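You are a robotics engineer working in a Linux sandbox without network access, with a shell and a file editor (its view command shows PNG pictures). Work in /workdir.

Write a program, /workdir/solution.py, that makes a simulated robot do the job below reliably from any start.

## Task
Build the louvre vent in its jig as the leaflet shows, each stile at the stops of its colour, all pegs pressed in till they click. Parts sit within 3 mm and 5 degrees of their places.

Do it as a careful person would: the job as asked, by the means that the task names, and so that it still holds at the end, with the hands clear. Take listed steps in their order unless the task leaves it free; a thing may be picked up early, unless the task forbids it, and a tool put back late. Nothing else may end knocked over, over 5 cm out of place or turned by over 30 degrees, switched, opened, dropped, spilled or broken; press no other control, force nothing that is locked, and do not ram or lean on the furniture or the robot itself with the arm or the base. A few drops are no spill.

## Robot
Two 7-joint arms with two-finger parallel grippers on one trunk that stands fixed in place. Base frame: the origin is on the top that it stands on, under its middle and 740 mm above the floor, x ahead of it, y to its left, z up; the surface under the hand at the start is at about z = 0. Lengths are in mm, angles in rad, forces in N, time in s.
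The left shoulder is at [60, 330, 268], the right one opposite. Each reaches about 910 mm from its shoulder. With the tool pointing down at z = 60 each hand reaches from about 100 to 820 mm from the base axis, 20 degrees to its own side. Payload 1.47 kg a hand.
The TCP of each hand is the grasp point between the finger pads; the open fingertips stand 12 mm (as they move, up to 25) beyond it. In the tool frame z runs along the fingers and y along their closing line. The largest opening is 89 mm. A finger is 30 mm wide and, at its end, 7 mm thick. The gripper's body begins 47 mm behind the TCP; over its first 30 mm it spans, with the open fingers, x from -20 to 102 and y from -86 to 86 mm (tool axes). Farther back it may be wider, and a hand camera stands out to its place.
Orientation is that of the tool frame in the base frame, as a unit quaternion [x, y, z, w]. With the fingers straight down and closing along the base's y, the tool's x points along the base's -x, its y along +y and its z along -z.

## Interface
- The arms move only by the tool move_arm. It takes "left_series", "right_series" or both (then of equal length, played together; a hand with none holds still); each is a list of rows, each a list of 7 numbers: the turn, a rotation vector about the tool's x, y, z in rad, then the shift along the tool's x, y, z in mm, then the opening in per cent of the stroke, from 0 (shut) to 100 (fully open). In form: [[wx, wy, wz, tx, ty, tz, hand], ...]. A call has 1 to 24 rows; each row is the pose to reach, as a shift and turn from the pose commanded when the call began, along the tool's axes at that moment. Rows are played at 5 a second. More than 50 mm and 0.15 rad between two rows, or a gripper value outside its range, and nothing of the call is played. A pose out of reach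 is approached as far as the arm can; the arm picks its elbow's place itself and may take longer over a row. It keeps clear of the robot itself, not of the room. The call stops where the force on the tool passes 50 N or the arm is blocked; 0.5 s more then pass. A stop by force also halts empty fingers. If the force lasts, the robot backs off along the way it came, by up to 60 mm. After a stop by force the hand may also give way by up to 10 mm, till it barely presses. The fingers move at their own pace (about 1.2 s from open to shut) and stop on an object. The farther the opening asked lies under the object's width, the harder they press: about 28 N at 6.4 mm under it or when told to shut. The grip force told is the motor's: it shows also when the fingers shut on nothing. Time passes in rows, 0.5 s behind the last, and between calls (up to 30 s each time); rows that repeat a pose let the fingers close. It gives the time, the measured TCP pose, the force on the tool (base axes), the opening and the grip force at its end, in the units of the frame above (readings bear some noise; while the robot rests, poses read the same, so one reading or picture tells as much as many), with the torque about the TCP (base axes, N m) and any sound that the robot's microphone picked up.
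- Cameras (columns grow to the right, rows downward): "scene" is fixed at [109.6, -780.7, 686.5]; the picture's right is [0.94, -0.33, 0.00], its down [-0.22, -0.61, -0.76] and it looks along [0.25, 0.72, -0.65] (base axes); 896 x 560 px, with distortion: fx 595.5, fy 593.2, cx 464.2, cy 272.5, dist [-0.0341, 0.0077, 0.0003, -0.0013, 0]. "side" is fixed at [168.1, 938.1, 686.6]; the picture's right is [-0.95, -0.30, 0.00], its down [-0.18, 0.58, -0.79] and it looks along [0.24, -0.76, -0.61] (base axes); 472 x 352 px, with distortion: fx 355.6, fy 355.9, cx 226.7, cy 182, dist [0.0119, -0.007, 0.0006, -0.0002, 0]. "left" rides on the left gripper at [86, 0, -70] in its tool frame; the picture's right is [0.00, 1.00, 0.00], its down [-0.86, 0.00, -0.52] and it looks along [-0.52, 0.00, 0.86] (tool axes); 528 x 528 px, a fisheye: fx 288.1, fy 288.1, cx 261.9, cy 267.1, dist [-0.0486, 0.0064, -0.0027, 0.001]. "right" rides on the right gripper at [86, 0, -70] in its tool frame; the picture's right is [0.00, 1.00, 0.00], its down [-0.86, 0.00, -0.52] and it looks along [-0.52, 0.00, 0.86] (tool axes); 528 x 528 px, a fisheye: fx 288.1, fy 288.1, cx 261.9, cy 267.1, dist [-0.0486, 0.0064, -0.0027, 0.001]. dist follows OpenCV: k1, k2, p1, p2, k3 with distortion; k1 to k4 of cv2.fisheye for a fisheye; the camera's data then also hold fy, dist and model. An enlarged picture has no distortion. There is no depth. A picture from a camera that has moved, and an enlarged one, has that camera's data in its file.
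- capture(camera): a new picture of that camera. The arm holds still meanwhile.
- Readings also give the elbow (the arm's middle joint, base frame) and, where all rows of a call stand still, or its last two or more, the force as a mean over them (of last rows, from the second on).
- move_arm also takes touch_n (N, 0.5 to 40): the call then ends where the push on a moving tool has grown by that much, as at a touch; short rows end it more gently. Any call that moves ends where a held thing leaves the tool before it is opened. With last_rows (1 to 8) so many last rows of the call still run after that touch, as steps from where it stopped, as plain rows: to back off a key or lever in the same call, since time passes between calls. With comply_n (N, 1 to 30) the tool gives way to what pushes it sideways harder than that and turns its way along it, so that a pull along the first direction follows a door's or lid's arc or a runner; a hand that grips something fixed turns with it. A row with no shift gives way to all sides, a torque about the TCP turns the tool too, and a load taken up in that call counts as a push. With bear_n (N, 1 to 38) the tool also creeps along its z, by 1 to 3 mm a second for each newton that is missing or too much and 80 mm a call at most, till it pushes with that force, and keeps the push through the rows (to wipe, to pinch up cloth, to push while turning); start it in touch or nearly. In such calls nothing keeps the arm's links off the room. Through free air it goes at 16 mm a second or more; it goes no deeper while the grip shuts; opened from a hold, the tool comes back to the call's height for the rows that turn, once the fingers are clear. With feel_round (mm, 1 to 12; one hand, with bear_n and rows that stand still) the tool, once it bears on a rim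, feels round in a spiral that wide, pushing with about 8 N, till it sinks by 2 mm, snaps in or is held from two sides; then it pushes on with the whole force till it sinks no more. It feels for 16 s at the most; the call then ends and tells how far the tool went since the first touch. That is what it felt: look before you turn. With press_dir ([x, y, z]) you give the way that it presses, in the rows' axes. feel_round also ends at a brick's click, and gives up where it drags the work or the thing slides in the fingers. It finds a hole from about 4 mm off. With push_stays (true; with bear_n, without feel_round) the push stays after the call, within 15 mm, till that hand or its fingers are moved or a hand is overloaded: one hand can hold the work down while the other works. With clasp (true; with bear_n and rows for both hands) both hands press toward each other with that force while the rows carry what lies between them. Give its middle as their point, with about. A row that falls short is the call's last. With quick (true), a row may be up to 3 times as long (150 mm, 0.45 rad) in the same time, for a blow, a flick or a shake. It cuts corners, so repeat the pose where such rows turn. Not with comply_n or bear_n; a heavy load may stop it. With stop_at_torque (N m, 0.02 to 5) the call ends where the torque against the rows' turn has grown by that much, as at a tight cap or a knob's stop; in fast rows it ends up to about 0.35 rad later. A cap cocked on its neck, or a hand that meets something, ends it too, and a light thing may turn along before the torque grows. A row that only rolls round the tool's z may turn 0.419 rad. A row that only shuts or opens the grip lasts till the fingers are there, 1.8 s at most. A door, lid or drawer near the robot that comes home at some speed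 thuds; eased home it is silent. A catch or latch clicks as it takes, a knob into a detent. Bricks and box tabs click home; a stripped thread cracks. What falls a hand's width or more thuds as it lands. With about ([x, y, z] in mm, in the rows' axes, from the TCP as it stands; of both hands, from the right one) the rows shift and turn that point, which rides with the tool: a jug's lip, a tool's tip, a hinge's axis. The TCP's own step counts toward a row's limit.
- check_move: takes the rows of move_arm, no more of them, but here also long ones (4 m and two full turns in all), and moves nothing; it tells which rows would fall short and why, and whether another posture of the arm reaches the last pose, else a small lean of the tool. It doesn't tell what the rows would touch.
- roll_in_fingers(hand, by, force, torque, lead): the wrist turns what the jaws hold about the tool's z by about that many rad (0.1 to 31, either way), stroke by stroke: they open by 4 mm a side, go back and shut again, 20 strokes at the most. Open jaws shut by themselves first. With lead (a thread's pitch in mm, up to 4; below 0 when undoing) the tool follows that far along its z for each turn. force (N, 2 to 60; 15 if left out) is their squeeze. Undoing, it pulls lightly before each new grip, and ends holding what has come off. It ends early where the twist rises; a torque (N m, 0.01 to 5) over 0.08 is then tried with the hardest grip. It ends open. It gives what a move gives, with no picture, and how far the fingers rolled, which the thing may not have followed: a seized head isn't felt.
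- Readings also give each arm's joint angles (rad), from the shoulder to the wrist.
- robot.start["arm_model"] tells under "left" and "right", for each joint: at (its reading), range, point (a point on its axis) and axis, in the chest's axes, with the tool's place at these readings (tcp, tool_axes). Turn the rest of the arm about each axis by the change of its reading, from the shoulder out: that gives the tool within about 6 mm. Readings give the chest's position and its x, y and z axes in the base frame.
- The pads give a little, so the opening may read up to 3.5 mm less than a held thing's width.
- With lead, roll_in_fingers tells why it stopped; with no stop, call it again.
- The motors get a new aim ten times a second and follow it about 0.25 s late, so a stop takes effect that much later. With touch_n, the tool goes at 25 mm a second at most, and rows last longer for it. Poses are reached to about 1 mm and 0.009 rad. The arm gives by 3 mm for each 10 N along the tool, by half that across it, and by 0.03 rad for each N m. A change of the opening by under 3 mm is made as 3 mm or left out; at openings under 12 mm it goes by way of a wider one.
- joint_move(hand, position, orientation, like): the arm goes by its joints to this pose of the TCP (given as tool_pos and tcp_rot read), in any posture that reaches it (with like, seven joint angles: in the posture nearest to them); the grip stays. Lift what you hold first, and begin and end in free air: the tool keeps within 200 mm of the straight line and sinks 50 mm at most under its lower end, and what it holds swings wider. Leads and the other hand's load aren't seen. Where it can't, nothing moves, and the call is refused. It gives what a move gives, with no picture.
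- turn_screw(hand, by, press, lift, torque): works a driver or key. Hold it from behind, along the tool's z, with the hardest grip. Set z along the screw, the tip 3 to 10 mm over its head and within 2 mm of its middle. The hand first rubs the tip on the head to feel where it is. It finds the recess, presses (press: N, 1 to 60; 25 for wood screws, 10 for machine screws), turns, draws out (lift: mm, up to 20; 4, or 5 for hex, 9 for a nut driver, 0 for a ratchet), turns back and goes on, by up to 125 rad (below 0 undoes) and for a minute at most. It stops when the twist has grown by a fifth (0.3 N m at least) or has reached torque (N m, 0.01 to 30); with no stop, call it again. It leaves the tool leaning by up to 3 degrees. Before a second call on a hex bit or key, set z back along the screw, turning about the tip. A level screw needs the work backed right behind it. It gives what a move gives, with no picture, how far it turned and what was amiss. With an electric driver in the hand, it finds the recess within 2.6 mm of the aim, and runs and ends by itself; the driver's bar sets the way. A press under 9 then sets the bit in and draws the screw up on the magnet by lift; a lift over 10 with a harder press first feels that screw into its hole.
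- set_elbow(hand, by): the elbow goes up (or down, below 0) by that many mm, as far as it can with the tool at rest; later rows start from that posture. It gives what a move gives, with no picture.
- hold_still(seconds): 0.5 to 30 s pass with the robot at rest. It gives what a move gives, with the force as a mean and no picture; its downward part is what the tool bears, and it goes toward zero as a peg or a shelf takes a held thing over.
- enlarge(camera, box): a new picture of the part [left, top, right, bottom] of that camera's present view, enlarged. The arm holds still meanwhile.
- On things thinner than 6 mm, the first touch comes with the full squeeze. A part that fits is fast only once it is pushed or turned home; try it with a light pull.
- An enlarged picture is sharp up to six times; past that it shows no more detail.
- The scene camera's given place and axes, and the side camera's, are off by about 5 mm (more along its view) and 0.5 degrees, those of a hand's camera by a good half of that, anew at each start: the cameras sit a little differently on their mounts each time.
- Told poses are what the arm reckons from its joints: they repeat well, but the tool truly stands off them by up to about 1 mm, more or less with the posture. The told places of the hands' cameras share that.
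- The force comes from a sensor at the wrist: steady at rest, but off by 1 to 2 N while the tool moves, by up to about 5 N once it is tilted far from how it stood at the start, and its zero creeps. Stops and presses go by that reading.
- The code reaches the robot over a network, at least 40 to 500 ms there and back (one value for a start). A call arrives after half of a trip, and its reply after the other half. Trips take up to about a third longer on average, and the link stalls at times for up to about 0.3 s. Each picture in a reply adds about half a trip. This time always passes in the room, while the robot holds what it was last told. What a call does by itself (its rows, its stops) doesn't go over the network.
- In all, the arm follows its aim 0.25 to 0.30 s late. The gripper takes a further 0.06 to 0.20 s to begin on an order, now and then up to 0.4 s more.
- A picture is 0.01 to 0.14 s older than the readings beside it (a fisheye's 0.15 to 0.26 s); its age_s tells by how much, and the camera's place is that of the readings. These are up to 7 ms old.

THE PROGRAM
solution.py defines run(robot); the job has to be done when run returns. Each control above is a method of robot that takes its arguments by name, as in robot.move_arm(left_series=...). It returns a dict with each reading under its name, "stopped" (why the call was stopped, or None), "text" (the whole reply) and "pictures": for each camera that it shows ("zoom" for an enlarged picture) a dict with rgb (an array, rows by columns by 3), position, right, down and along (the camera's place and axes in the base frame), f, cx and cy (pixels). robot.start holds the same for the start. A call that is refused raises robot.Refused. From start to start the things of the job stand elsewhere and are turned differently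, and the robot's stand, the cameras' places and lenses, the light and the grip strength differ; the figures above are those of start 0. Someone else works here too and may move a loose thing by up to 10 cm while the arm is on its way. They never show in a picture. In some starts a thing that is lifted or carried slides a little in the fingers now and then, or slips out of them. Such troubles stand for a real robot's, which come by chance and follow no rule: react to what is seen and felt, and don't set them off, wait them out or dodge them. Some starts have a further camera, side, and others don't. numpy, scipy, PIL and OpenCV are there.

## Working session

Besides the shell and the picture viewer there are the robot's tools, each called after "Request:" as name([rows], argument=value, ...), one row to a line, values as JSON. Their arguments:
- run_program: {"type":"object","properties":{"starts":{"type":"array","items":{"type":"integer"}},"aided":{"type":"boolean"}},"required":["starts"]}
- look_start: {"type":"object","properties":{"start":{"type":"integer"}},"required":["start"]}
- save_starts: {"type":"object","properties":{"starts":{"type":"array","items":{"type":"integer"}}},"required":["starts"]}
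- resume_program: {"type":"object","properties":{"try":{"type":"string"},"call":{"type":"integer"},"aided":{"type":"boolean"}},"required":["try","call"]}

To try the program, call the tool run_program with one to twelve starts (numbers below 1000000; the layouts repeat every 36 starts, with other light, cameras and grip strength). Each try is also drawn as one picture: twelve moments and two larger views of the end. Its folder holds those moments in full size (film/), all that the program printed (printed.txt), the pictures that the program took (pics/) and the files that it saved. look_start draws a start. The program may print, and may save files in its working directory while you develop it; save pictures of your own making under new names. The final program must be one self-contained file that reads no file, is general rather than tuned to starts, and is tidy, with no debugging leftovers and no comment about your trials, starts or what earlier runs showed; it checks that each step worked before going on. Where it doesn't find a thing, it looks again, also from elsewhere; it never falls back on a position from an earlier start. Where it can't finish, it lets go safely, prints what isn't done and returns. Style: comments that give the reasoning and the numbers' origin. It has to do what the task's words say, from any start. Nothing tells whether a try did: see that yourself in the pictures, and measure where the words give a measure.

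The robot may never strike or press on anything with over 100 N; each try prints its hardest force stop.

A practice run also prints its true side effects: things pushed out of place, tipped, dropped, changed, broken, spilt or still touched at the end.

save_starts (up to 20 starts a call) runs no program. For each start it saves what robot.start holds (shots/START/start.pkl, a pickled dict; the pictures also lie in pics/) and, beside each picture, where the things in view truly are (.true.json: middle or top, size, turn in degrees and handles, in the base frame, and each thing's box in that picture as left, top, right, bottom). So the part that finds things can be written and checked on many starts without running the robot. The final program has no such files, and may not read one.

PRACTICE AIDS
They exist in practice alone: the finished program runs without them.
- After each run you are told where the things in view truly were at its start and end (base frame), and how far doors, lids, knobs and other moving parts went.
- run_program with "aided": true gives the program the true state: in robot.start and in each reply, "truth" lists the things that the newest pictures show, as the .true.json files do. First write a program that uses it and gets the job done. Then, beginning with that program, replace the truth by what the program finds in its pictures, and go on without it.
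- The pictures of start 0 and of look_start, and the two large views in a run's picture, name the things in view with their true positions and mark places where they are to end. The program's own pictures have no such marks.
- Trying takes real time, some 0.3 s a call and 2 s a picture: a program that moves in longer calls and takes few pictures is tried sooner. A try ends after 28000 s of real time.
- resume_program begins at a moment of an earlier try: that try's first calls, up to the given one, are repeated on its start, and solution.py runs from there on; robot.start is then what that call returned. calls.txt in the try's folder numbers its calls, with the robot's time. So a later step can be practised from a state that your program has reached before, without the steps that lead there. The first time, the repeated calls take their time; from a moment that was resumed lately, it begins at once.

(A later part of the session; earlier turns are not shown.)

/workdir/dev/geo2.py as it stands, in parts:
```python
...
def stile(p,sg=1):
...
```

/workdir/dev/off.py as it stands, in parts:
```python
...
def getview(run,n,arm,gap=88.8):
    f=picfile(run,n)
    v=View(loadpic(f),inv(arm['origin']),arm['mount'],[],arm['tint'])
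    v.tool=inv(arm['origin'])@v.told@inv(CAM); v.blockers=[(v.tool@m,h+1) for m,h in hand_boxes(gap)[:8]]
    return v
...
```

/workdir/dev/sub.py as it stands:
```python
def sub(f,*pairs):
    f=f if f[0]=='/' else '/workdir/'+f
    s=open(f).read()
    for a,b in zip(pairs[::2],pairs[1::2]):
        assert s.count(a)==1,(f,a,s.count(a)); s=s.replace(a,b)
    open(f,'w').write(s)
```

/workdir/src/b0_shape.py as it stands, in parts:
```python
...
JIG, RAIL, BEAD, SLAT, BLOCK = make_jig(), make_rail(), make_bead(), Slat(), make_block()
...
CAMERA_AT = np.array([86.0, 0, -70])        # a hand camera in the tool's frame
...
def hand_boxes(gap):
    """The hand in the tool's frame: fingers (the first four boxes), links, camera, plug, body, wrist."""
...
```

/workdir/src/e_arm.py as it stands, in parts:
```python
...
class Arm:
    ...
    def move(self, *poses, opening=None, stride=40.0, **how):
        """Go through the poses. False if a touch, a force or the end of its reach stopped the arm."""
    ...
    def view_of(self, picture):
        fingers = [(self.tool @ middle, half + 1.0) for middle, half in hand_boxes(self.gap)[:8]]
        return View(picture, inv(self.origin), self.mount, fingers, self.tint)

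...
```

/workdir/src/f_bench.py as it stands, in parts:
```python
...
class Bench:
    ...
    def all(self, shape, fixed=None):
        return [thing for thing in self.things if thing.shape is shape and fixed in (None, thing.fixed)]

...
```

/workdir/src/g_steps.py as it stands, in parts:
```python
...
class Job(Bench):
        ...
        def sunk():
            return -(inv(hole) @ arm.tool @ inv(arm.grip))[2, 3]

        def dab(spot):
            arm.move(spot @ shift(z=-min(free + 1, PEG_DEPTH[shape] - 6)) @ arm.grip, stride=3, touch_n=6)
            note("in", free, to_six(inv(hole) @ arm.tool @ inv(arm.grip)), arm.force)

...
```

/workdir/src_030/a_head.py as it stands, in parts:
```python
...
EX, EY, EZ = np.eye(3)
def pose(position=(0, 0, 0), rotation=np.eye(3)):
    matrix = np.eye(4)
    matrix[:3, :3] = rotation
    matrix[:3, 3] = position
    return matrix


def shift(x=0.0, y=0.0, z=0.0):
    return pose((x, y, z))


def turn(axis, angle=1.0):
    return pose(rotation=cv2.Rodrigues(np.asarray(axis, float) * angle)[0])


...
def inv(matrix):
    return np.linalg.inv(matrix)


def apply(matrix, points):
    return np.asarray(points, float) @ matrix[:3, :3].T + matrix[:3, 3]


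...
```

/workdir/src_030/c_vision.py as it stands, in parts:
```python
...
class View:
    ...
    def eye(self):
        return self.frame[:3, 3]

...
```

```bash
cd /workdir && sed -n 310,339p src/b0_shape.py && cat src/g_steps.py | sed -n 1,400p
```

```text
                 [0, 3, 4, 5], "black")

PEG_THROUGH = {CORNER_PEG: 20.0, BUTTON_PEG: 12.0}     # how deep a peg is in when it meets the stile,
PEG_DEPTH = {CORNER_PEG: 36.0, BUTTON_PEG: 26.0}       # and once it has clicked; the last 11 mm are tight

CAMERA_AT = np.array([86.0, 0, -70])        # a hand camera in the tool's frame
FISHEYE_RIM = 1.02                          # beyond this radius, in focal lengths, all is black
FULL_GAP = 88.8


def fingertip(gap):
    """How far the fingertips stand beyond the TCP: they swing on 55 mm links, from 12 when open."""
    return np.sqrt(55 ** 2 - (35.5 - (FULL_GAP - gap) / 2) ** 2) - 30


def hand_boxes(gap):
    """The hand in the tool's frame: fingers (the first four boxes), links, camera, plug, body, wrist."""
    tip, half = fingertip(gap), gap / 2
    boxes = [box(-15, 15, a * half, a * (half + 7), tip - 38, tip) for a in (-1, 1)]
    boxes += [box(-10, 10, a * half, a * (half + 14), tip - 50, tip - 11) for a in (-1, 1)]
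    boxes += [box(-20, 20, a * half, a * (half + 26), -47, tip - 38) for a in (-1, 1)]
    reach = max(half + 42, 58)
    boxes += [box(-22, 22, -reach, reach, -77, -46), box(38, 104, -23, 23, -122, -45), box(-68, -39, -26, 26, -150, -78)]
    # Body and wrist are round: each is two boxes that cross.
    return boxes + [box(-x, x, -y, y, z0, z1) for x, y, z0, z1 in (
        (42, 30, -160, -68), (29, 57, -160, -68), (52, 32, -300, -160), (32, 52, -300, -160))]


def finger_corners(gap):
    return np.vstack([lattice(one, 1e4) for one in hand_boxes(gap)[:2]])

# ---------------------------------------------------------------------------------------------
# Grips: the tool's pose in a thing's frame. The fingers always close along the thing's y.
# ---------------------------------------------------------------------------------------------

# With sink, the hand feels that much further down, for what the peg lies on.
Grip = namedtuple("Grip", "tool width opening cost sink", defaults=[0])
SLAT_ASIDE = 50.0       # a slat's end is as pale as lit wood, so it is looked at this far out, over the bench
SHALLOW = 37.5          # a slat held by its width is let go this short, or a finger would meet the next slat


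def fingers_at(point, yaw, lean, width):
    """The tool that closes square to yaw, leans toward yaw, and has its fingertips' lowest edge
    level with the point. Both ways round: with the camera behind and in front."""
    ends = shift(*point) @ turn(EZ, yaw) @ shift(z=15 * abs(np.sin(lean))) @ turn(EY, lean)
    return [ends @ flip @ DOWN @ shift(z=-fingertip(width)) for flip in (np.eye(4), HALF_TURN)]


def bar_grips(shape, face, depths=(1,)):
    """Onto one face of a long part and across it: by its middle, or off it and leaning where room
    is short. depths are shares of the depth that the fingertips should have below that face."""
    top = pose(shape.middle, np.array([EX, np.cross(face, EX), face]).T)
    _, width, height = np.ptp(apply(inv(top), shape.body(1e4)), axis=0)
    # That depth, the play round the part when the fingers open, and how far from its middle it can be held.
    depth, play, furthest = {RED_STILE: (22, 14, 60), BLUE_STILE: (22, 14, 60), RAIL: (13, 14, 45),
                             BEAD: (10.2, 14, 75), SLAT: (20, 8.5, 40)}[shape]
    if face[2] < 0.5:       # so little that the lower finger clears the bench when the part is tipped
        depth, play, furthest = (6.4, 12, 66) if shape is SLAT and face[1] else (9, 14, furthest)
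    back = 12 * (width < 10)        # so that the camera looks along a slat's top edge, not at its end face
    grips = []
    for along, lean, spare, share in itertools.product(np.linspace(-furthest, furthest, 5), (0, -0.25, 0.25), (play, 5), depths):
        cost = abs(along) / 30 + abs(lean) * 8 + 3 * (spare < play) + 6 * (1 - share)
        grips += [Grip(top @ tool @ shift(-back), width, width + spare, cost)
                  for tool in fingers_at((along, 0, height / 2 - share * depth), 0, lean, width)]
    return grips


def standing_grips(peg):
    """From above, by the top of a peg that stands in a hole."""
    level = peg.shape.length - 11
    return [Grip(tool, peg.shape.width, peg.shape.width + 10, abs(lean) * 8)
            for yaw, lean in itertools.product(np.arange(6) * np.pi / 6, (0, -0.25, 0.25))
            for tool in fingers_at((0, 0, level), yaw, lean, peg.shape.width)]


def free_length(grip, gap):
    """How deep a held peg can go into its hole before a finger lands beside it."""
    return apply(grip, finger_corners(gap))[:, 2].min()


def lying_grips(peg):
    """Across a lying peg and leaning toward its top, so that a leaning hand can stand it up.
    The fingertips' edge crosses its axis 10 mm from its top; the rest is free to go in."""
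    point, axis = apply(peg.place, (peg.shape.length - 10) * EZ), peg.place[:3, 2]
    yaw, level, width = np.arctan2(axis[1], axis[0]), peg.shape.lowest(peg.place) + 1.5, peg.shape.width
    grips = []
    for lean, spare in itertools.product((0.97, 0.85, 0.72, 0.6), (10, 5)):
        # The fingertips' lowest corner is at level, and the crossing that far up along their edge.
        up = min((point[2] - level) / np.sin(lean), 30)
        middle = flat(*point[:2], level, yaw) @ shift((up - 15) * np.cos(lean))
        tool = inv(peg.place) @ fingers_at(middle[:3, 3], yaw, lean, width)[0]
        short = max(0, PEG_DEPTH[peg.shape] - 9 - free_length(tool, width))     # of the hole's tight part
        grips.append(Grip(tool, width, width + spare, abs(0.85 - lean) * 4 + (spare < 10) + short))
    return grips


def fitting_grips(thing):
    """The grips with which a part can go into its seat."""
    if isinstance(thing.shape, Peg):
        return standing_grips(thing) if thing.standing else lying_grips(thing)
    for face in thing.faces[:1]:
        if thing.shape is SLAT:     # held by its edge, its end toward the camera has to stay in the picture
            return [grip for grip in bar_grips(SLAT, face) if face[1] or inv(grip.tool)[0, 3] < 35]
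        if face[2] > 0:
            return bar_grips(thing.shape, face)
    return []


def rescue_grips(thing):
    """Grips that only move a lying peg. It may touch a wall; then the very edges of the pads
    have to do: across its thick end, across its shaft alone, or on its two ends. Under
    something tall the hand leans, or it rolls round the peg until one finger is at the bench."""
    peg, level = thing.shape, thing.shape.lowest(thing.place) + 1.2
    bearing, heights = np.arctan2(*thing.place[1::-1, 2]), np.linspace(0, peg.length, 40)
    holds = [(peg.length - 7 + along, 0, 0, peg.width, abs(along) / 8) for along in (0, -12, 12)]
    holds += [(along, 0, 0, 2 * peg.profile[1, 1], 2) for along in (16, 8, 0, -5)]
    holds += [(peg.length / 2, aside, np.pi / 2, peg.length, 4 + abs(aside) / 8) for aside in (0, -9, 9, -13, 13)]
    slants = [(0, 0), (-0.3, 0), (0.3, 0), (-0.55, 0), (0.55, 0), (0, -0.3), (0, 0.3)]
    grips = []
    for (along, aside, across, width, cost), (lean, roll), (askew, spare, extra) in itertools.product(
            holds, slants, ((0, 10, 0), (0, 5, 1), (0.45, 11, 3), (-0.45, 11, 3))):
        if across and (askew or roll or lean and peg is BUTTON_PEG):
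            continue        # pads that come askew turn a peg by its sides, but squeeze it out by its ends
        point = flat(*apply(thing.place, along * EZ), bearing + across + askew) @ shift(aside) @ turn(EX, roll)
        tools = [point @ tool for tool in fingers_at((0, 0, 0), 0, lean, width)]
        drop = (apply(tools[0], finger_corners(width + spare * bool(roll)))[:, 2].min() - level) / np.cos(roll)
        tools = [inv(thing.place) @ pose(-drop * point[:3, 2]) @ tool for tool in tools]
        sides = np.outer(np.interp(heights, *peg.profile.T), unit(np.cross(EZ, tools[0][:3, 2])))
        x, y, z = apply(inv(tools[0]), np.vstack([np.outer(heights, EZ) + a * sides for a in (-1, 1)])).T
        between = y[(np.abs(x) < 14) & (z < fingertip(width) - 1)]      # of its outline, as the hand comes to it
        if (len(between) > 7 and width - 1.5 < np.ptp(between) < width + spare - 2
                and distances(apply(inv(tools[0]), peg.skin), hand_boxes(width + spare)).min() > 1):
            grips += [Grip(tool, width, width + spare, cost + extra + 4 * abs(lean) + 8 * abs(roll), 2) for tool in tools]
    return grips


def bearing_grips(thing, way):
    """The shut fingertips on top of a thing, to draw it this way. They bear with their lowest edge,
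    since a slanting face would push it off. On a button they rather take the shaft: its head may tumble."""
    shape, axis = thing.shape, thing.place[:3, :3] @ thing.shape.axis
    spots, turns, rolls = [(along, thing.top - thing.middle[2], k) for k, along in enumerate((0, -35, 35))], (0,), (0,)
    if isinstance(shape, Peg):
        spots = [(along, np.interp(shape.length / 2 + along, *shape.profile.T), cost) for along, cost in ((0, 0), (10, 3))]
        turns = (0, np.pi / 2)
        if abs(unit(way) @ axis) < 0.5:     # only to roll a peg may they bear on its flank
            rolls = (0, -0.3, 0.3, -0.55, 0.55)
    grips = []
    for (along, top, cost), across, roll, lean, flip in itertools.product(
            spots, turns, rolls, (0, -0.25, 0.25, -0.5, 0.5), (np.eye(4), HALF_TURN)):
        edge = flat(*thing.middle + along * axis, np.arctan2(axis[1], axis[0])) @ turn(EX, roll) @ shift(z=top) @ turn(EY, lean)
        tool = edge @ shift(-np.copysign(7 if across else 15, lean)) @ turn(EZ, across) @ flip @ DOWN @ shift(z=-fingertip(0))
        if (apply(tool, finger_corners(0))[:, 2].min() > shape.lowest(thing.place) + 2.5
                and distances(apply(inv(tool) @ thing.place, shape.skin), hand_boxes(1)).min() > -1):
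            grips.append(Grip(inv(thing.place) @ tool, 0, 0, cost + 6 * abs(lean) + 8 * abs(roll)))
    return grips


def face_of(tool):
    """The face of a long part that a grip comes onto."""
    k = 1 + np.abs(tool[1:3, 2]).argmax()
    return -np.eye(3)[k] * np.sign(tool[k, 2])


def pressing_grips(peg):
    """The shut fingertips on a peg's top."""
    return [Grip(tool @ shift(z=15 * abs(np.tan(lean))), 0, 0, abs(lean) * 16)
            for yaw, lean in itertools.product(np.arange(6) * np.pi / 6, (0, -0.2, 0.2))
            for tool in fingers_at((0, 0, peg.shape.length), yaw, lean, 0)]


def squared(measured, planned):
    """The grip once the pads have shut: they centre a thing and turn it parallel to themselves."""
    closing = planned[:3, 1]
    position = measured[:3, 3] + closing * (closing @ (planned[:3, 3] - measured[:3, 3]))
    return pose(position) @ turn(np.cross(measured[:3, 1], closing)) @ pose(rotation=measured[:3, :3])


def turns_of(shape, seat):
    """All the poses in which a part fills its seat."""
    count = 12 if isinstance(shape, Peg) else 2 if shape.symmetric else 1
    poses = [seat @ turn(EZ, 2 * np.pi * k / count) for k in range(count)]
    return poses + [place @ turn(EY, np.pi) for place in poses if shape is SLAT]


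def tipped(shape, place, face):
    """The pose in which to let go of a thing that is held by this face, so that it comes to rest at place.

    If that face has to end at the side, the thing is stood on its far lower edge, just past its
    balance, and topples.
    """
    face = place[:3, :3] @ face
    if isinstance(shape, Peg) or face[2] > 0.5:
        return place
    corners = apply(place, shape.body(1e4))
    pivot = corners[np.argmin(corners @ (face + EZ))]
    lever = apply(place, shape.middle) - pivot
    angle = min(np.arctan2(lever @ face, lever[2]) - 0.15, 0.8)
    return pose(pivot) @ turn(np.cross(face, EZ), angle) @ pose(-pivot) @ place


class Job(Bench):
    def __init__(self, robot):
        super().__init__(robot)
        self.lost = []              # things that went missing, each with the poses it may be in
        self.seat = np.eye(4)       # where the part of the present step is to go
        self.choice = None          # the arm and the grip that were last planned,
        self.failed = Counter()     # and how often each such choice has failed in the present step
        self.dead_ends = []         # places from which no hand could bring the present part to its seat

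    # ----- Taking

    def awkward(self, arm, tool, gap, thing):
        strain = arm.strain(tool)
        room = self.room(tool, gap, thing) if strain < np.inf else 0
        return strain + max(0, 5 - room) if room > 0.5 else np.inf

    def seat_for(self, arm, thing, grip, width, seats):
        """Of the seats, the one that this arm serves best with this grip; None if there is none.
        Where they are not mere turns of one seat, they come in the order of their merit."""
        costs = [self.awkward(arm, seat @ grip, width + 6, thing) + k / (100 if apart(seat, seats[0]) < 1 else 8)
                 for k, seat in enumerate(seats)]
        for k in np.argsort(costs)[:3]:
            tool = seats[k] @ grip
            hover = shift(z=15) @ tool @ shift(SLAT_ASIDE * (thing.shape is SLAT), 0, -70)
            if costs[k] < np.inf and arm.reaches([hover, shift(z=-6) @ tool]):
                return seats[k]
        return None

    def plan(self, thing, grips, seats):
        """An arm, a grip with which it can take the thing, and one of the seats that it can
        then bring it to. None if there are none."""
        options = []
        for arm, (k, grip) in itertools.product(self.arms, enumerate(grips)):
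            failures = 3 * self.failed[arm, k] + sum(n for (other, _), n in self.failed.items() if other is arm)
            cost = grip.cost + failures + (arm is not self.active)
            bound = cost + arm.strain(thing.place @ grip.tool) + min(arm.strain(seat @ grip.tool) for seat in seats)
            options.append((bound, len(options), cost, arm, k))
        # Room is slow to reckon, so it is added only for options that could still be the best.
        checked = []
        for bound, order, cost, arm, k in sorted(options) + [(np.inf, 0, 0, None, 0)]:
            while checked and min(checked)[0] <= bound:
                checked.sort()
                self.choice = best_arm, best = checked.pop(0)[2:]
                self.use(best_arm)
                tool = thing.place @ grips[best].tool
                if best_arm.reaches([tool @ shift(z=-70), tool]):
                    seat = self.seat_for(best_arm, thing, grips[best].tool, grips[best].width, seats)
                    if seat is not None:
                        return best_arm, grips[best], seat
            if bound == np.inf:
                return None
            cost += self.awkward(arm, thing.place @ grips[k].tool, grips[k].opening, thing)
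            if cost < np.inf:
                cost += min(self.awkward(arm, seat @ grips[k].tool, grips[k].width + 6, thing) for seat in seats)
            if cost < np.inf:
                checked.append((cost, order, arm, k))

    def lose(self, thing, *hints):
        """Forget where a thing is. It will be looked for before the next part is taken."""
        rises = (-14, -4) if isinstance(thing.shape, Peg) else range(0, 41, 8) if thing.shape is SLAT else (0, 8)
        self.things.remove(thing)
        self.lost.append((thing, [*hints, *(self.seat @ shift(z=rise) for rise in rises)]))

    def find_lost(self):
        while self.lost:
            self.find_again(*self.lost.pop())

    def approach(self, thing, arm, grip):
        """Go to 70 mm before a thing, and measure it from there."""
        note("take", to_six(grip.tool), grip[1:])
        self.travel(arm, thing.place @ grip.tool @ shift(z=-70), grip.opening)
        if not self.confirm(arm, thing, 1.5 if thing.shape is BUTTON_PEG else 4.0, widely=True):
            self.lose(thing)
            raise Gone(f"the {thing.shape.name} is not where it was seen")

    def grasp(self, thing, arm, grip):
        """Feel the way down round a thing, look again and grip."""
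        self.approach(thing, arm, grip)
        name, tool = thing.shape.name, thing.place @ grip.tool
        arm.move(tool @ shift(z=-45), *[tool @ shift(z=grip.sink)] * 2, touch_n=4 if grip.sink else 6)
        if apart(arm.tool, tool) > 2.5 + grip.sink / 2 or not self.confirm(arm, thing, 1.0, least=0.3):
            arm.move(tool @ shift(z=-70))
            self.lose(thing, thing.place)
            raise Trouble(f"the {name} did not come between the fingers")
        arm.set_gap(0)
        if not grip.width - 4.5 < arm.gap < grip.width + 2:
            arm.set_gap(grip.opening)
            arm.move(tool @ shift(z=-70))
            self.lose(thing, thing.place)
            raise Trouble(f"the {name} was not gripped")
        arm.load, arm.width, arm.taken_from, thing.views = thing, arm.gap, thing.place, []
        arm.grip = squared(inv(thing.place) @ arm.tool, grip.tool)

    def take(self, thing, arm, grip):
        self.grasp(thing, arm, grip)
        in_slot = thing.shape is SLAT and grip.width < 10
        arm.move(pose((50 * thing.place[:3, 2]) if in_slot else 35 * EZ) @ arm.aimed, stride=12)

    def fetch(self, shape, seat):
        """Take a loose part. Returns the arm, and the seat turned as suits that arm."""
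        self.seat = seat
        self.find_lost()
        for height in (300, 220):
            if not self.all(shape, False):
                self.survey([shape], (0, 0), height, 16)
        loose = sorted(self.all(shape, False), key=lambda thing: (not thing.views, apart(thing.place, seat)))
        if not loose:
            raise Stuck(f"no {shape.name} was found")
        for thing in loose:
            if shape is SLAT and thing.place[2, 2] < 0:     # it is the same upside down
                thing.place = thing.place @ turn(EY, np.pi)
            for moved in (False, True):
                shallow = shape is SLAT and not any(face[2] for face in thing.faces[:1])
                choice = self.plan(thing, fitting_grips(thing), turns_of(shape, seat @ shift(z=SHALLOW * shallow)))
                if choice:
                    self.take(thing, *choice[:2])
                    return choice[0], choice[2]
                self.dead_ends.append(thing.middle)
                if moved or not self.move_clear(thing):
                    break
        for thing in loose:
            self.drag_clear(thing)
        raise Trouble(f"no hand can bring the {shape.name} to its place")

    # ----- Laying things aside

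    def free_places(self, thing, taken, face):
        """Places on the bare bench where the thing can lie, and from which it can go to its seat,
        the best first. A peg stays as it lay; a long part turns by a quarter at most."""
        shape, rest = thing.shape, np.eye(4)
        if isinstance(shape, Peg):
            propped = abs(taken[2, 2]) > 0.25       # more than a button peg slants on the bare bench
            rest = turn(np.cross(taken[:3, 2], taken[:3, 2] * (1, 1, 0)) * propped) @ pose(rotation=taken[:3, :3])
        elif shape is SLAT or face[2] < 0:
            rest = turn(EX, np.pi / 2 * (face[1] or 1))
        rest = shift(*-apply(rest, shape.middle)[:2], -shape.lowest(rest)) @ rest
        grips = fitting_grips(Thing(shape, rest)) or bar_grips(shape, upward(rest))
        grips = [grip for grip in grips if grip.cost == min(other.cost for other in grips)]
        others = [one for other in self.things if other is not thing for one in other.solids()]
        others += [(pose(end), np.zeros(3)) for end in self.dead_ends]
        spots = np.array(list(itertools.product(range(-160, 121, 40), range(-440, 441, 40), [10])), float)
        clear = np.minimum(distances(spots, others) - min(shape.radius, 60), 50) - np.linalg.norm(spots, axis=1) / 20
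        spots = spots[np.argsort(-clear)]
        spots = [*spots[spots[:, 1] > 0][:20], *spots[spots[:, 1] <= 0][:20]]       # some for each arm
        seats, options, places = turns_of(shape, self.seat), [], []
        for arm, grip in itertools.product(self.arms, grips):
            seating = min(self.awkward(arm, seat @ grip.tool, grip.width + 6, thing) for seat in seats)
            for spot, yaw in itertools.product(spots, np.arange(8) * np.pi / 4):
                place = flat(*spot[:2], 0, yaw) @ rest
                cost = min(seating, 10) + arm.strain(place @ grip.tool) + apart(place, thing.place) / 100
                options.append((cost, len(options), place, grip))
        for cost, _, place, grip in sorted(options):
            if cost == np.inf or len(places) == 24:
                break
            if (sum(apart(place, other) < 30 for other in places) < 5
                    and distances(apply(place, shape.body(10)), others).min() > 20
                    and self.room(place @ grip.tool, grip.opening, thing) > 12):
                places.append(place)
        return places

    def let_go(self, arm):
        thing = arm.load
        thing.place = arm.tool @ inv(arm.grip)
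        arm.load = None
        arm.set_gap(arm.width + 7)
        arm.move(arm.aimed @ shift(z=-25), stride=12)

    def lay_down(self, arm, place, hover=35):
        """Set the load down by touch, so that it comes to rest at place."""
        thing, release = arm.load, tipped(arm.load.shape, place, face_of(arm.grip))
        self.travel(arm, shift(z=hover) @ release @ arm.grip)
        arm.move(shift(z=-2) @ release @ arm.grip, stride=5, touch_n=5)
        self.let_go(arm)
        thing.place = place
        if release is not place:
            self.lose(thing)        # where it toppled to has to be seen

    def move_clear(self, thing):
        """Lay a thing somewhere better, if no hand can grip it as its seat needs. False if that fails too."""
        shape = thing.shape
        if isinstance(shape, Peg):
            holds = [] if thing.standing else [(EZ, rescue_grips(thing))]
        else:
            holds = [(face, bar_grips(shape, face, (1, 0.65, 0.4))) for face in thing.faces]
        for face, grips in holds:
            places = self.free_places(thing, thing.place, face)
            releases = [tipped(shape, place, face) for place in places]
            choice = places and self.plan(thing, grips, releases)
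            if choice:
                arm, grip, release = choice
                self.take(thing, arm, grip)
                self.lay_down(arm, next(place for place, other in zip(places, releases) if other is release))
                if thing not in self.things:
                    raise Gone(f"the {shape.name} had to be turned over")
                return True
        return False

    def ways_out(self, thing):
        """Straight ways over the bench that make room for a hand round a thing, the best first.
        A peg only follows along its axis; across it, it soon rolls out from under the fingertips."""
        axis, body = thing.place[:3, :3] @ thing.shape.axis, apply(thing.place, thing.shape.body(8.0))
        across = unit(np.cross(axis, EZ))
        reach = np.abs((body - thing.middle) @ across).max() + 4
        fingers = [(thing.middle + a * axis + b * across) * (1, 1, 0) + 3 * EZ for a in (-15, 0, 15) for b in (-reach, reach)]
        wrist = thing.middle + np.outer(range(150, 301, 25), EZ)
        light = [other for other in self.things if not other.fixed or other.shape is RACK]
        solids, fast = self.solids(thing), self.solids(*light)

        def free(way, boxes):
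            sunk = [(distances(body + part * way, boxes) < -1.5).sum() for part in np.linspace(0, 1, 12)]
            return max(sunk) <= sunk[0] + 1

        ways = []
        for sixteenths, far in itertools.product(range(16), (18, 28, 45, 70, 100, 140, 180)):
            if isinstance(thing.shape, Peg) and sixteenths % 8 != 4 and (sixteenths % 8 or far > 18):
                continue
            heading = apply(turn(EZ, sixteenths * np.pi / 8), across)
            way = far * heading
            if any(np.linalg.norm(thing.middle + way - end) < 10 for end in self.dead_ends):
                continue
            if free(way, fast) and free(way - 14 * heading, solids):        # it may nudge light things
                room = min(distances(fingers + way, solids).min(), distances(wrist + way, solids).min() - 45,
                           self.back - 60 - (thing.middle + way)[0], 15)
                ways.append((far / 20 - room, len(ways), way))
        return [way for _, _, way in sorted(ways)]

    def drag_clear(self, thing):
        """Where no grip fits round a thing, the shut fingertips bear on it and draw it into the open."""
        for way in self.ways_out(thing)[:6] if abs(thing.place[2, :3] @ thing.shape.axis) < 0.6 else ():
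            choice = self.plan(thing, bearing_grips(thing, way), [pose(way) @ thing.place])
```

```bash
cd /workdir && cat src/g_steps.py | sed -n 400,783p; cat src/h_run.py
```

```text
            choice = self.plan(thing, bearing_grips(thing, way), [pose(way) @ thing.place])
            if choice:
                arm, grip, _ = choice
                self.approach(thing, arm, grip)
                tool = thing.place @ grip.tool
                if not arm.move(tool @ shift(z=-20), shift(z=-6) @ tool, stride=8, touch_n=3):
                    arm.move(arm.aimed, pose(way) @ arm.aimed, stride=np.linalg.norm(way) / 20, bear_n=4)
                    thing.place = pose(way) @ thing.place
                note("drag", way, to_six(inv(tool) @ arm.tool), arm.force)
                arm.move(arm.aimed @ shift(z=-50), stride=12)
                self.lose(thing)
                raise Gone(f"the {thing.shape.name} had to be drawn into the open")

    def unload(self):
        """Get the hands empty after a trouble."""
        for arm in self.both:
            thing = arm.load
            if thing and arm.gap < arm.width - 3:
                thing.place, arm.load = arm.tool @ inv(arm.grip), None
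                self.lose(thing, arm.taken_from)
                arm.move(arm.aimed @ shift(z=-40), stride=12)
            elif thing and isinstance(thing.shape, Peg) and arm.taken_from[2, 2] > 0.9:
                self.lay_down(arm, arm.taken_from)      # back into its hole: on the bench it would roll
            elif thing:
                arm.move(shift(z=50) @ arm.aimed)
                places = self.free_places(thing, arm.taken_from, face_of(arm.grip))
                releases = [tipped(thing.shape, place, face_of(arm.grip)) for place in places]
                release = self.seat_for(arm, thing, arm.grip, arm.width, releases)
                if release is None:
                    raise Stuck(f"there is no room to lay the {thing.shape.name} down")
                self.lay_down(arm, next(place for place, other in zip(places, releases) if other is release), 60)

    # ----- Putting

    def vent(self):
        """The jig and all that is built into it so far, as one shape."""
        vent = Shape("vent")
        for thing in self.things:
            if thing.fixed and thing.shape not in (POST, LEAFLET, RACK):
                vent.add(apply(thing.place, thing.shape.points), thing.shape.tangents @ thing.place[:3, :3].T)
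                vent.boxes += thing.solids()
        return vent

    def sight(self, view, others):
        """Where the vent appears in this view. The arm's own errors change with its posture."""
        seen, share = fit([view], self.vent(), np.eye(4), [0.003, 0.003, 0.004, 1.2, 1.2, 1.2], 2.5, others)
        note("sight", share, to_six(seen))
        return seen

    def hold_over(self, arm, hover, holder=None):
        """Hold the load at hover, and see how it sits in the fingers and where the vent is."""
        thing = arm.load
        self.travel(arm, hover @ arm.grip @ shift(SLAT_ASIDE * (thing.shape is SLAT)))
        thing.place = arm.tool @ inv(arm.grip)
        # A peg is seen enlarged, together with the wood round its hole.
        view = arm.look(apply(thing.place, lattice(box(-14, 14, -14, 14, -10, thing.shape.length + 6), 1e4)) if holder else None)
        # Between the pads a thing can slide, and swivel about their closing line.
        spread = in_axes_of(inv(arm.grip), (0.01, 0.06, 0.003), (3, 0.7, 2))
        slips = [shift(x, 0, z) for x, z in ((0, 0), (5, 0), (-5, 0), (0, 4), (0, -4), (0, 8), (10, 0), (-10, 0))]
        slips += [turn(EY, angle) for angle in (0.1, -0.1, 0.2, -0.2)]
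        guesses = [arm.tool @ slip @ inv(arm.grip) for slip in slips]
        if thing.shape is SLAT and arm.width < 20:      # seen edge-on, only its slide lengthwise shows
            spread, guesses = np.array([0.01, 0, 0.003, 3, 0.4, 0.3]), [thing.place @ shift(x) for x in (0, 4, -4, 8, -8)]
        place, share = best_fit([view], thing.shape, guesses, spread, 3.0, enough=0.7)
        note("held", share, to_six(inv(thing.place) @ place))
        if share < (0.4 if isinstance(thing.shape, Peg) else 0.5):
            show(view, [thing], "held")
            raise Trouble(f"the {thing.shape.name} is not in the fingers as it was")
        thing.place, arm.grip = place, inv(place) @ arm.tool
        seen = self.sight(view, thing.solids(0.5))
        if holder:
            place, share = fit([view], holder.shape, seen @ holder.place, [0.001, 0.001, 0.005, 1, 1, 0.2], 1.5,
                               thing.solids(0.5) + self.solids(holder, thing, seen=seen))
            note("holder", share, to_six(inv(seen @ holder.place) @ place))
            seen = place @ inv(holder.place)
        show(view, [thing, Thing(self.vent(), seen)], "held")
        return seen

    def inspect(self, arm, thing, seat):
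        """Measure a part that was let go, against the vent. Returns how far it is off its seat.
        Slats are as pale as the wood round them, so fewer of their edges show."""
        # The camera is moved off the plane of a slat, to see one of its faces.
        self.travel(arm, shift(z=45 * (thing.shape is SLAT)) @ arm.aimed @ shift(z=-35), FULL_GAP)
        view, shape = arm.look(), thing.shape
        seen = self.sight(view, thing.solids(0.5))
        place, share = fit([view], shape, seen @ seat, [0.02, 0.02, 0.02, 2, 2, 2], 3.0, self.solids(thing, seen=seen))
        show(view, [Thing(shape, place), Thing(self.vent(), seen)], "inspect")
        thing.place = inv(seen) @ place
        off = np.linalg.norm(apply(thing.place, shape.body(1e4)) - apply(seat, shape.body(1e4)), axis=1).max()
        note("inspect", shape.name, share, to_six(inv(seat) @ thing.place), off)
        return off if share > (0.33 if shape is SLAT else 0.55) else np.inf

    def lay_in(self, shape, seat, hover, *way):
        """Bring a long part into its seat. hover is the pose in which it is looked at, and way are
        its poses as it goes in, all in the seat's frame."""
        arm, goal = self.fetch(shape, seat)
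        thing, spin = arm.load, inv(seat) @ goal
        for _ in range(3):
            into = self.hold_over(arm, seat @ hover @ spin) @ seat
            held = spin @ arm.grip
            arm.move(into @ hover @ held, into @ way[0] @ held)
            arm.move(*[into @ step @ held for step in way], stride=4, touch_n=14)
            note("in", to_six(inv(into) @ arm.tool @ inv(held)), arm.force)
            if (inv(into) @ arm.tool @ inv(held))[2, 3] < 6.5:      # past all chamfers, it drops the rest of the way
                break
            arm.move(into @ shift(z=hover[2, 3]) @ held, stride=8)
        else:
            raise Trouble(f"the {shape.name} does not go into its seat")
        self.let_go(arm)
        if self.inspect(arm, thing, goal) > 3.2:
            self.lose(thing)
            raise Gone(f"the {shape.name} is not fully in its seat")
        thing.fixed = True

    def put_stile(self, shape, side):
        """The stops' chamfers lead it in."""
        self.lay_in(shape, flat(STILE_X * side, 0, PLATE, -np.pi / 2), shift(z=22), shift(z=14), shift(z=-2.5))

    def put_slat(self, k):
        """A slat has 1 mm of play each way, no more than the arm's own errors.

        So it goes in tipped: one end into its groove's mouth, along to that groove's floor, then
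        the other end. A groove's lower wall reaches 9 mm further out than its upper one, and there
        the slat is let down onto that wall. It then slides under the upper wall's sharp lip by its
        own weight. If it were pushed down, friction at one end could wedge it like a drawer.
        """
        stiles = self.all(RED_STILE) + self.all(BLUE_STILE)
        ends = [apply(stile.place, (k * GROOVE_PITCH + GROOVE_MOUTH, 0, 40)) for stile in stiles]
        mouth = pose((ends[0] + ends[1]) / 2) @ turn(EZ, np.arctan2(*(ends[1] - ends[0])[1::-1]))
        seat = mouth @ turn(EX, np.pi / 4) @ shift(z=22 - GROOVE_LENGTH)
        arm, goal = self.fetch(SLAT, seat)
        slat, spin = arm.load, pose(rotation=(inv(seat) @ goal)[:3, :3])

        def follow(steps, **how):
            """Steps are along the slat, off the groove's middle, out of the seat, and a tip."""
            return arm.move(*[into @ shift(x, y, z) @ turn(EY, tip) @ held for x, y, z, tip in steps], **how)

        entry = [(-1.5, 2.3, 50.5, 0.05), (1.5, 2.3, 50.5, 0.05), (1.5, 2.3, 46.5, 0), (0.3, 2.3, 46.5, 0)]
        for _ in range(3):
            if arm.width < 20:      # half way to the next mouths, with its lowest edge at the stiles' tops
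                self.feel_depth(arm, mouth @ shift(y=GROOVE_PITCH / 2) @ turn(EX, np.pi / 4) @ shift(0, 3.7, 21.7) @ spin)
            into = self.hold_over(arm, seat @ shift(-1.5, 2.3, 68) @ spin) @ seat
            held = spin @ arm.grip
            follow([(-1.5, 2.3, 68, 0), (-1.5, 2.3, 61, 0.05)])
            # In the mouths it hangs free. An end that stands on a stile pushes back with 5 N and more.
            entered = follow(np.repeat(entry, 2, axis=0), stride=4, touch_n=14) and abs(arm.force @ arm.told[:3, 2]) < 4
            note("in", to_six(inv(into) @ arm.tool @ inv(held)), arm.force, entered)
            if entered and (arm.width < 20 or follow([(0, -2, 46.5, 0)] * 3 + [(0, -2, 41, 0), (0, -0.5, SHALLOW, 0)],
                                                     stride=4, touch_n=20)):
                break
            follow([(0, 2.3, 68, 0)], stride=8)
        else:
            raise Trouble("the slat does not go into its grooves")
        if arm.width < 20:
            # Opened by twice 2.3 mm, the lower pad lines up with the lower wall, and bears the slat.
            arm.load = None
            arm.set_gap(12.6)
            arm.move(into @ shift(0.3, 2.3, 18) @ held, stride=4, touch_n=6)
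            arm.move(into @ shift(0.3, 1, 46) @ held, opening=15, stride=12)
        else:
            self.let_go(arm)
        slat.place = seat
        arm = self.push_home(slat)
        if self.inspect(arm, slat, seat) > 8:       # what was felt may have been something else
            self.lose(slat)
            self.find_lost()
            slat = next((slat for slat in self.all(SLAT, False) if apart(slat.place, seat) < 9
                         and abs(slat.place[:3, 1] @ seat[:3, 1]) > 0.98), None)
            if slat is None:
                raise Gone("the slat is not in its grooves")
        slat.place, slat.fixed, slat.views = seat, True, []     # the grooves place it better than a picture does

    def feel_depth(self, arm, place):
        """A slat slides in the fingers, and the camera cannot tell how deep. So it is stood on both
        stiles, which also levels it. It slants by 45 degrees there."""
        tool = place @ arm.grip
        self.travel(arm, shift(z=16) @ tool)
        touched = not arm.move(shift(z=-8) @ tool, stride=2.5, touch_n=10)
        rise = arm.tool[2, 3] - tool[2, 3]
        note("depth", rise * 2 ** 0.5, touched, arm.force)
        arm.move(shift(z=rise + 12) @ tool, stride=6)
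        if not touched:
            raise Trouble("the slat is not in the fingers as it was")
        arm.grip = shift(z=rise * 2 ** 0.5) @ arm.grip

    def push_home(self, slat):
        """Feel for a slat's upper edge with the shut fingertips, and push it home if it hangs.
        Returns the arm that did so."""
        grips = [Grip(tool, 0, 0, 0) for tool in fingers_at((0, 0, 22), 0, 0, 0)]
        choice = self.plan(slat, grips, [slat.place])
        if choice:
            arm, home = choice[0], slat.place @ choice[1].tool
            self.travel(arm, home @ shift(z=-55))       # beyond it, even if it has not slid down at all
            arm.set_gap(0)
            touched = not arm.move(home @ shift(z=5), stride=5, touch_n=3)
            note("touch", to_six(inv(home) @ arm.tool), arm.force)
            if touched and (inv(home) @ arm.tool)[2, 3] < -3:
                arm.move(home @ shift(z=5), stride=3, touch_n=10)
                note("push", to_six(inv(home) @ arm.tool), arm.force)
            short = -(inv(home) @ arm.tool)[2, 3]
            arm.move(home @ shift(z=-35), stride=12)
        if not choice or not touched or short > 3:
            self.lose(slat)
            raise Gone("the slat is not fully in its grooves")
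        return arm

    def put_rail(self, side):
        """Tipped, so that one shoulder drops between the stiles and then guides the other."""
        out = 1.5 * side
        way = [shift(x, y * out, z) @ turn(EY, tip) for x, y, z, tip in (
            (-4, 1, 40, 0.08), (-4, 1, 32, 0.08), (-4, 1, 21, 0.08), (2, 1, 21, 0.08), (2, 1, 16, 0.02),
            (1, 0.5, 10, 0), (0, 0, 4, 0), (0, 0, -2.5, 0))]
        self.lay_in(RAIL, shift(0, RAIL_Y * side, PLATE), *way)

    def put_bead(self, stile):
        self.lay_in(BEAD, stile.place @ shift(z=40), shift(z=10), shift(z=5), shift(z=-1.5))

    def put_peg(self, shape, holder, mouth):
        """Push a peg through its holder and into the tight part of the stile's hole. Let go
        any higher, it would rattle there and might jump out."""
        arm, turned = self.fetch(shape, holder.place @ mouth @ shift(z=-10))
        peg, clicks = arm.load, arm.clicks
        mouth = inv(holder.place) @ turned @ shift(z=10)

        def sunk():
            return -(inv(hole) @ arm.tool @ inv(arm.grip))[2, 3]

        def dab(spot):
            arm.move(spot @ shift(z=-min(free + 1, PEG_DEPTH[shape] - 6)) @ arm.grip, stride=3, touch_n=6)
            note("in", free, to_six(inv(hole) @ arm.tool @ inv(arm.grip)), arm.force)

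        for _ in range(3):
            hole = self.hold_over(arm, holder.place @ mouth @ shift(z=8), holder) @ holder.place @ mouth
            free = free_length(arm.grip, arm.gap)
            enough = min(PEG_THROUGH[shape] + 2, free - 1.5)
            arm.move(hole @ shift(z=3) @ arm.grip)
            dab(hole)
            # Its tip may stand on the holder, and then again on the stile. Rubbed over them, it
            # would swivel in the fingers and drag a bead along, so it is lifted between tries.
            # These lie a tip's bevel apart, first along the line of sight, where the camera errs most.
            sightline = np.arctan2(*apply(arm.grip, CAMERA_AT)[1::-1])
            for level, rounds in ((5, 8), (enough, 6)):
                centre = hole
                for far, sixths in ((1.8, 0), (1.8, 3), (1.8, 1), (1.8, 4), (1.8, 2), (1.8, 5), (3.6, 0), (3.6, 3))[:rounds]:
                    if level - 10 < sunk() < level:
                        arm.move(shift(z=2.5) @ arm.tool)
                        hole = centre @ pose(apply(turn(EZ, sightline + sixths * np.pi / 3), far * EX))
                        arm.move(hole @ shift(z=-sunk()) @ arm.grip)
                        dab(hole)
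            if sunk() >= enough:
                break
            arm.move(shift(z=8 + sunk()) @ arm.tool, stride=8)
        else:
            raise Trouble(f"the {shape.name} does not go into its hole")
        depth = sunk()
        arm.move(arm.tool)      # takes the push off
        self.let_go(arm)
        peg.place = holder.place @ mouth @ shift(z=-depth)
        peg.fixed, peg.clicked = True, arm.clicks > clicks
        show(self.look_at(arm, peg), [peg], "freed")

    def ease_in(self, peg):
        """Take a peg whose tip stands beside the lower hole, and feel round for that hole."""
        choice = self.plan(peg, standing_grips(peg), [peg.place])
        if choice is None:
            raise Trouble(f"no hand can grip the {peg.shape.name}")
        arm, grip, _ = choice
        self.grasp(peg, arm, grip)
        start, clicks = arm.tool, arm.clicks
        arm.move(*[arm.aimed] * 3, bear_n=12, feel_round=3)
        note("eased", to_six(inv(start) @ arm.tool), arm.force, arm.clicks - clicks)
        self.let_go(arm)
        peg.clicked = arm.clicks > clicks

    def press_peg(self, shape, holder, mouth):
        """Press a peg with the shut fingertips until it clicks."""
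        seat = holder.place @ mouth @ shift(z=-PEG_DEPTH[shape])
        self.seat = holder.place @ mouth @ shift(z=-10)
        if not any(apart(peg.place, seat) < 30 for peg in self.all(shape, True)):
            self.put_peg(shape, holder, mouth)
        peg = min(self.all(shape, True), key=lambda peg: apart(peg.place, seat))
        if self.failed:
            self.ease_in(peg)
        if peg.clicked:
            return
        choice = self.plan(peg, pressing_grips(peg), [seat])
        if choice is None:
            raise Trouble(f"no hand can press the {shape.name}")
        arm, grip, _ = choice
        home = shift(z=seat[2, 3] - peg.place[2, 3]) @ peg.place @ grip.tool
        clicks = arm.clicks
        self.travel(arm, shift(z=26) @ home, 0)
        arm.move(shift(z=-3) @ home, stride=5, touch_n=3)
        note("touch", to_six(inv(home) @ arm.tool), arm.force)
        for force in (22, 38):
            if arm.stopped or force > 22:
                arm.move(*[arm.aimed] * 10, bear_n=force, comply_n=1)
                note("press", to_six(inv(home) @ arm.tool), arm.force, arm.clicks - clicks)
            proud = arm.tool[2, 3] - home[2, 3]
            if arm.clicks > clicks or not -2 < proud < 16:
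                break
        arm.move(shift(z=28) @ home)
        peg.place, peg.clicked = shift(z=max(proud, 0) + seat[2, 3] - peg.place[2, 3]) @ peg.place, arm.clicks > clicks
        if proud < -2 and not peg.clicked:
            self.lose(peg)
            raise Gone(f"the {shape.name} is not in its hole")
        if not peg.clicked:
            raise Trouble(f"the {shape.name} did not click")

    # ----- The job

    def attempt(self, name, step):
        """Try a step until it works. What has failed is shunned in the next try."""
        self.failed.clear()
        self.dead_ends.clear()
        fresh = True
        for _ in range(10):
            try:
                self.unload()
                for arm in self.arms:
                    if arm.wound or not fresh:
                        self.use(arm)
                        self.park(arm)
                        arm.unwind()
                fresh = True
                return step()
            except Gone as trouble:
                print(f"{name}: {trouble}")
            except (Trouble, self.both[0].robot.Refused) as trouble:
                print(f"{name}: {trouble}")
                self.failed[self.choice or (None, 0)] += 1
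                fresh = self.failed.total() % 2
        raise Stuck("it failed ten times")

    def calibrate_arms(self):
        able = [arm for arm in self.both[::-1] if self.calibrate(arm)]
        if not able:
            raise Trouble("no hand gets round the jig to measure it")
        self.arms = able

    def find_parts(self):
        """All of the kit, before any of it is touched: each part is also in the way of the others."""
        self.survey([RED_STILE, BLUE_STILE, RAIL], (0, -300), 380, 6)
        self.survey([SLAT, BLOCK, BEAD], (-40, 330), 360, 6)
        slats = self.all(SLAT)
        if slats:
            middle = np.mean([slat.middle[:2] for slat in slats], 0)
            self.things = [thing for thing in self.things if thing.shape is not RACK]
            self.things.append(Thing(RACK, flat(*middle, 0, yaw_of(slats[0].place)), True))
        self.search_block()
        self.survey([BUTTON_PEG], self.all(BLOCK)[0].middle if self.all(BLOCK) else (0, 300), 300, 5)

    def steps(self):
        """The leaflet's steps in their order, each with its name."""
        yield "find the jig", self.find_jig
        yield "calibrate the cameras", self.calibrate_arms
        yield "find the leaflet", self.find_leaflet
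        yield "find the parts", self.find_parts
        yield "red stile", lambda: self.put_stile(RED_STILE, -1)
        yield "blue stile", lambda: self.put_stile(BLUE_STILE, 1)
        for k in range(-2, 3):
            yield f"slat {k + 3}", functools.partial(self.put_slat, k)
        for side in (-1, 1):
            yield "rail", functools.partial(self.put_rail, side)
        for step, rail, x in itertools.product((self.put_peg, self.press_peg), self.all(RAIL), (-STILE_X, STILE_X)):
            yield "corner peg", functools.partial(step, CORNER_PEG, rail, shift(x, 0, 40))
        for stile in self.all(RED_STILE) + self.all(BLUE_STILE):
            yield "cover bead", functools.partial(self.put_bead, stile)
        for step, bead, x in itertools.product((self.put_peg, self.press_peg), self.all(BEAD), (-BUTTON_Y, BUTTON_Y)):
            yield "button peg", functools.partial(step, BUTTON_PEG, bead, shift(x, 0, 12))

    def finish(self):
        """Leave nothing in the fingers, and take the hands out of the way."""
        failures = (Trouble, Stuck, self.both[0].robot.Refused)
        with contextlib.suppress(*failures):
            self.unload()
        for arm in self.both:
            with contextlib.suppress(*failures):
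                if arm.load:        # no free place was found for it: it is set down where it is
                    arm.move(shift(z=-arm.tool[2, 3]) @ arm.aimed, stride=5, touch_n=4)
                    self.let_go(arm)
            arm.load = None
            with contextlib.suppress(*failures):
                self.park(arm)


def run(robot):
    job = Job(robot)
    try:
        for name, step in job.steps():
            job.attempt(name, step)
        print("The vent is built.")
    except Stuck as trouble:
        print(f"Not done: '{name}' and all steps after it, because {trouble}.")
    finally:
        job.finish()
```

```bash
cd /workdir && cat dev/sub.py && python3 - <<'E'
import sys; sys.path.insert(0,'dev')
from sub import sub
sub('src/e_arm.py','hand_boxes(self.gap)[:8]','hand_boxes(self.gap)[:7]')
sub('dev/off.py','hand_boxes(gap)[:8]','hand_boxes(gap)[:7]')
sub('src/g_steps.py','''            # Its tip may stand on the holder, and then again on the stile. Rubbed over them, it
            # would swivel in the fingers and drag a bead along, so it is lifted between tries.
            # These lie a tip's bevel apart, first along the line of sight, where the camera errs most.
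            sightline = np.arctan2(*apply(arm.grip, CAMERA_AT)[1::-1])
            for level, rounds in ((5, 8), (enough, 6)):
                centre = hole
                for far, sixths in ((1.8, 0), (1.8, 3), (1.8, 1), (1.8, 4), (1.8, 2), (1.8, 5), (3.6, 0), (3.6, 3))[:rounds]:
                    if level - 10 < sunk() < level:
                        arm.move(shift(z=2.5) @ arm.tool)
                        hole = centre @ pose(apply(turn(EZ, sightline + sixths * np.pi / 3), far * EX))
                        arm.move(hole @ shift(z=-sunk()) @ arm.grip)
                        dab(hole)
            if sunk() >= enough:
                break
''','''            # Its tip may stand on the holder, and then again on the stile. Rubbed over them, it
            # would swivel in the fingers, so it is lifted between tries. These lie a tip's bevel
            # apart, first along the line of sight, where the camera errs most.
            sightline = np.arctan2(*apply(arm.grip, CAMERA_AT)[1::-1])
            ring = [turn(EZ, sightline + k * np.pi / 3) @ shift(1.8) for k in (0, 3, 1, 4, 2, 5)]
            upper, lower = ring + [turn(EZ, sightline) @ shift(far) for far in (3.6, -3.6)], ring
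            if holder.shape is BEAD and pinned:     # it can only swing about its other peg
                lower = [pose(far * mouth[1, :3]) for far in (1.8, -1.8, 3.6, -3.6, 5.4, -5.4)] + ring
            elif holder.shape is BEAD:              # it lies loose, and may be further off
                lower = ring + [turn(EZ, k * np.pi / 6) @ shift(3.4) for k in range(12)]
            for level, tries in ((5, upper), (enough, lower)):
                centre = hole
                for offset in [*tries, np.eye(4)]:      # the last brings a bead back to where it lay
                    if level - 10 < sunk() < level:
                        arm.move(shift(z=2.5) @ arm.tool)
                        hole = centre @ pose(offset[:3, 3])
                        arm.move(hole @ shift(z=-sunk()) @ arm.grip)
                        dab(hole)
            if sunk() >= enough:
                break
''','''        mouth = inv(holder.place) @ turned @ shift(z=10)

''','''        mouth = inv(holder.place) @ turned @ shift(z=10)
        pinned = any(abs(apply(inv(holder.place), other.middle)[1]) < 10 for other in self.all(shape, True))

''')
E
python3 build.py && grep -n "BUTTON_Y\|STILE_X" src/a_head.py src/b0_shape.py | cut -c1-160 | head
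```

```text
def sub(f,*pairs):
    f=f if f[0]=='/' else '/workdir/'+f
    s=open(f).read()
    for a,b in zip(pairs[::2],pairs[1::2]):
        assert s.count(a)==1,(f,a,s.count(a)); s=s.replace(a,b)
    open(f,'w').write(s)
src/b0_shape.py:159:STILE_X, RAIL_Y = 91.0, 117.0   # middles of the stiles and the rails; the corner holes are there
src/b0_shape.py:160:BUTTON_Y = 54.0                 # the button pegs' holes, along a stile
src/b0_shape.py:202:        stile.hole(BUTTON_Y * a, 0, 40, 3.55)
src/b0_shape.py:231:        rail.hole(STILE_X * a, 0, 40, 5.15)
src/b0_shape.py:241:        bead.hole(BUTTON_Y * a, 0, 12, 3.8)
```

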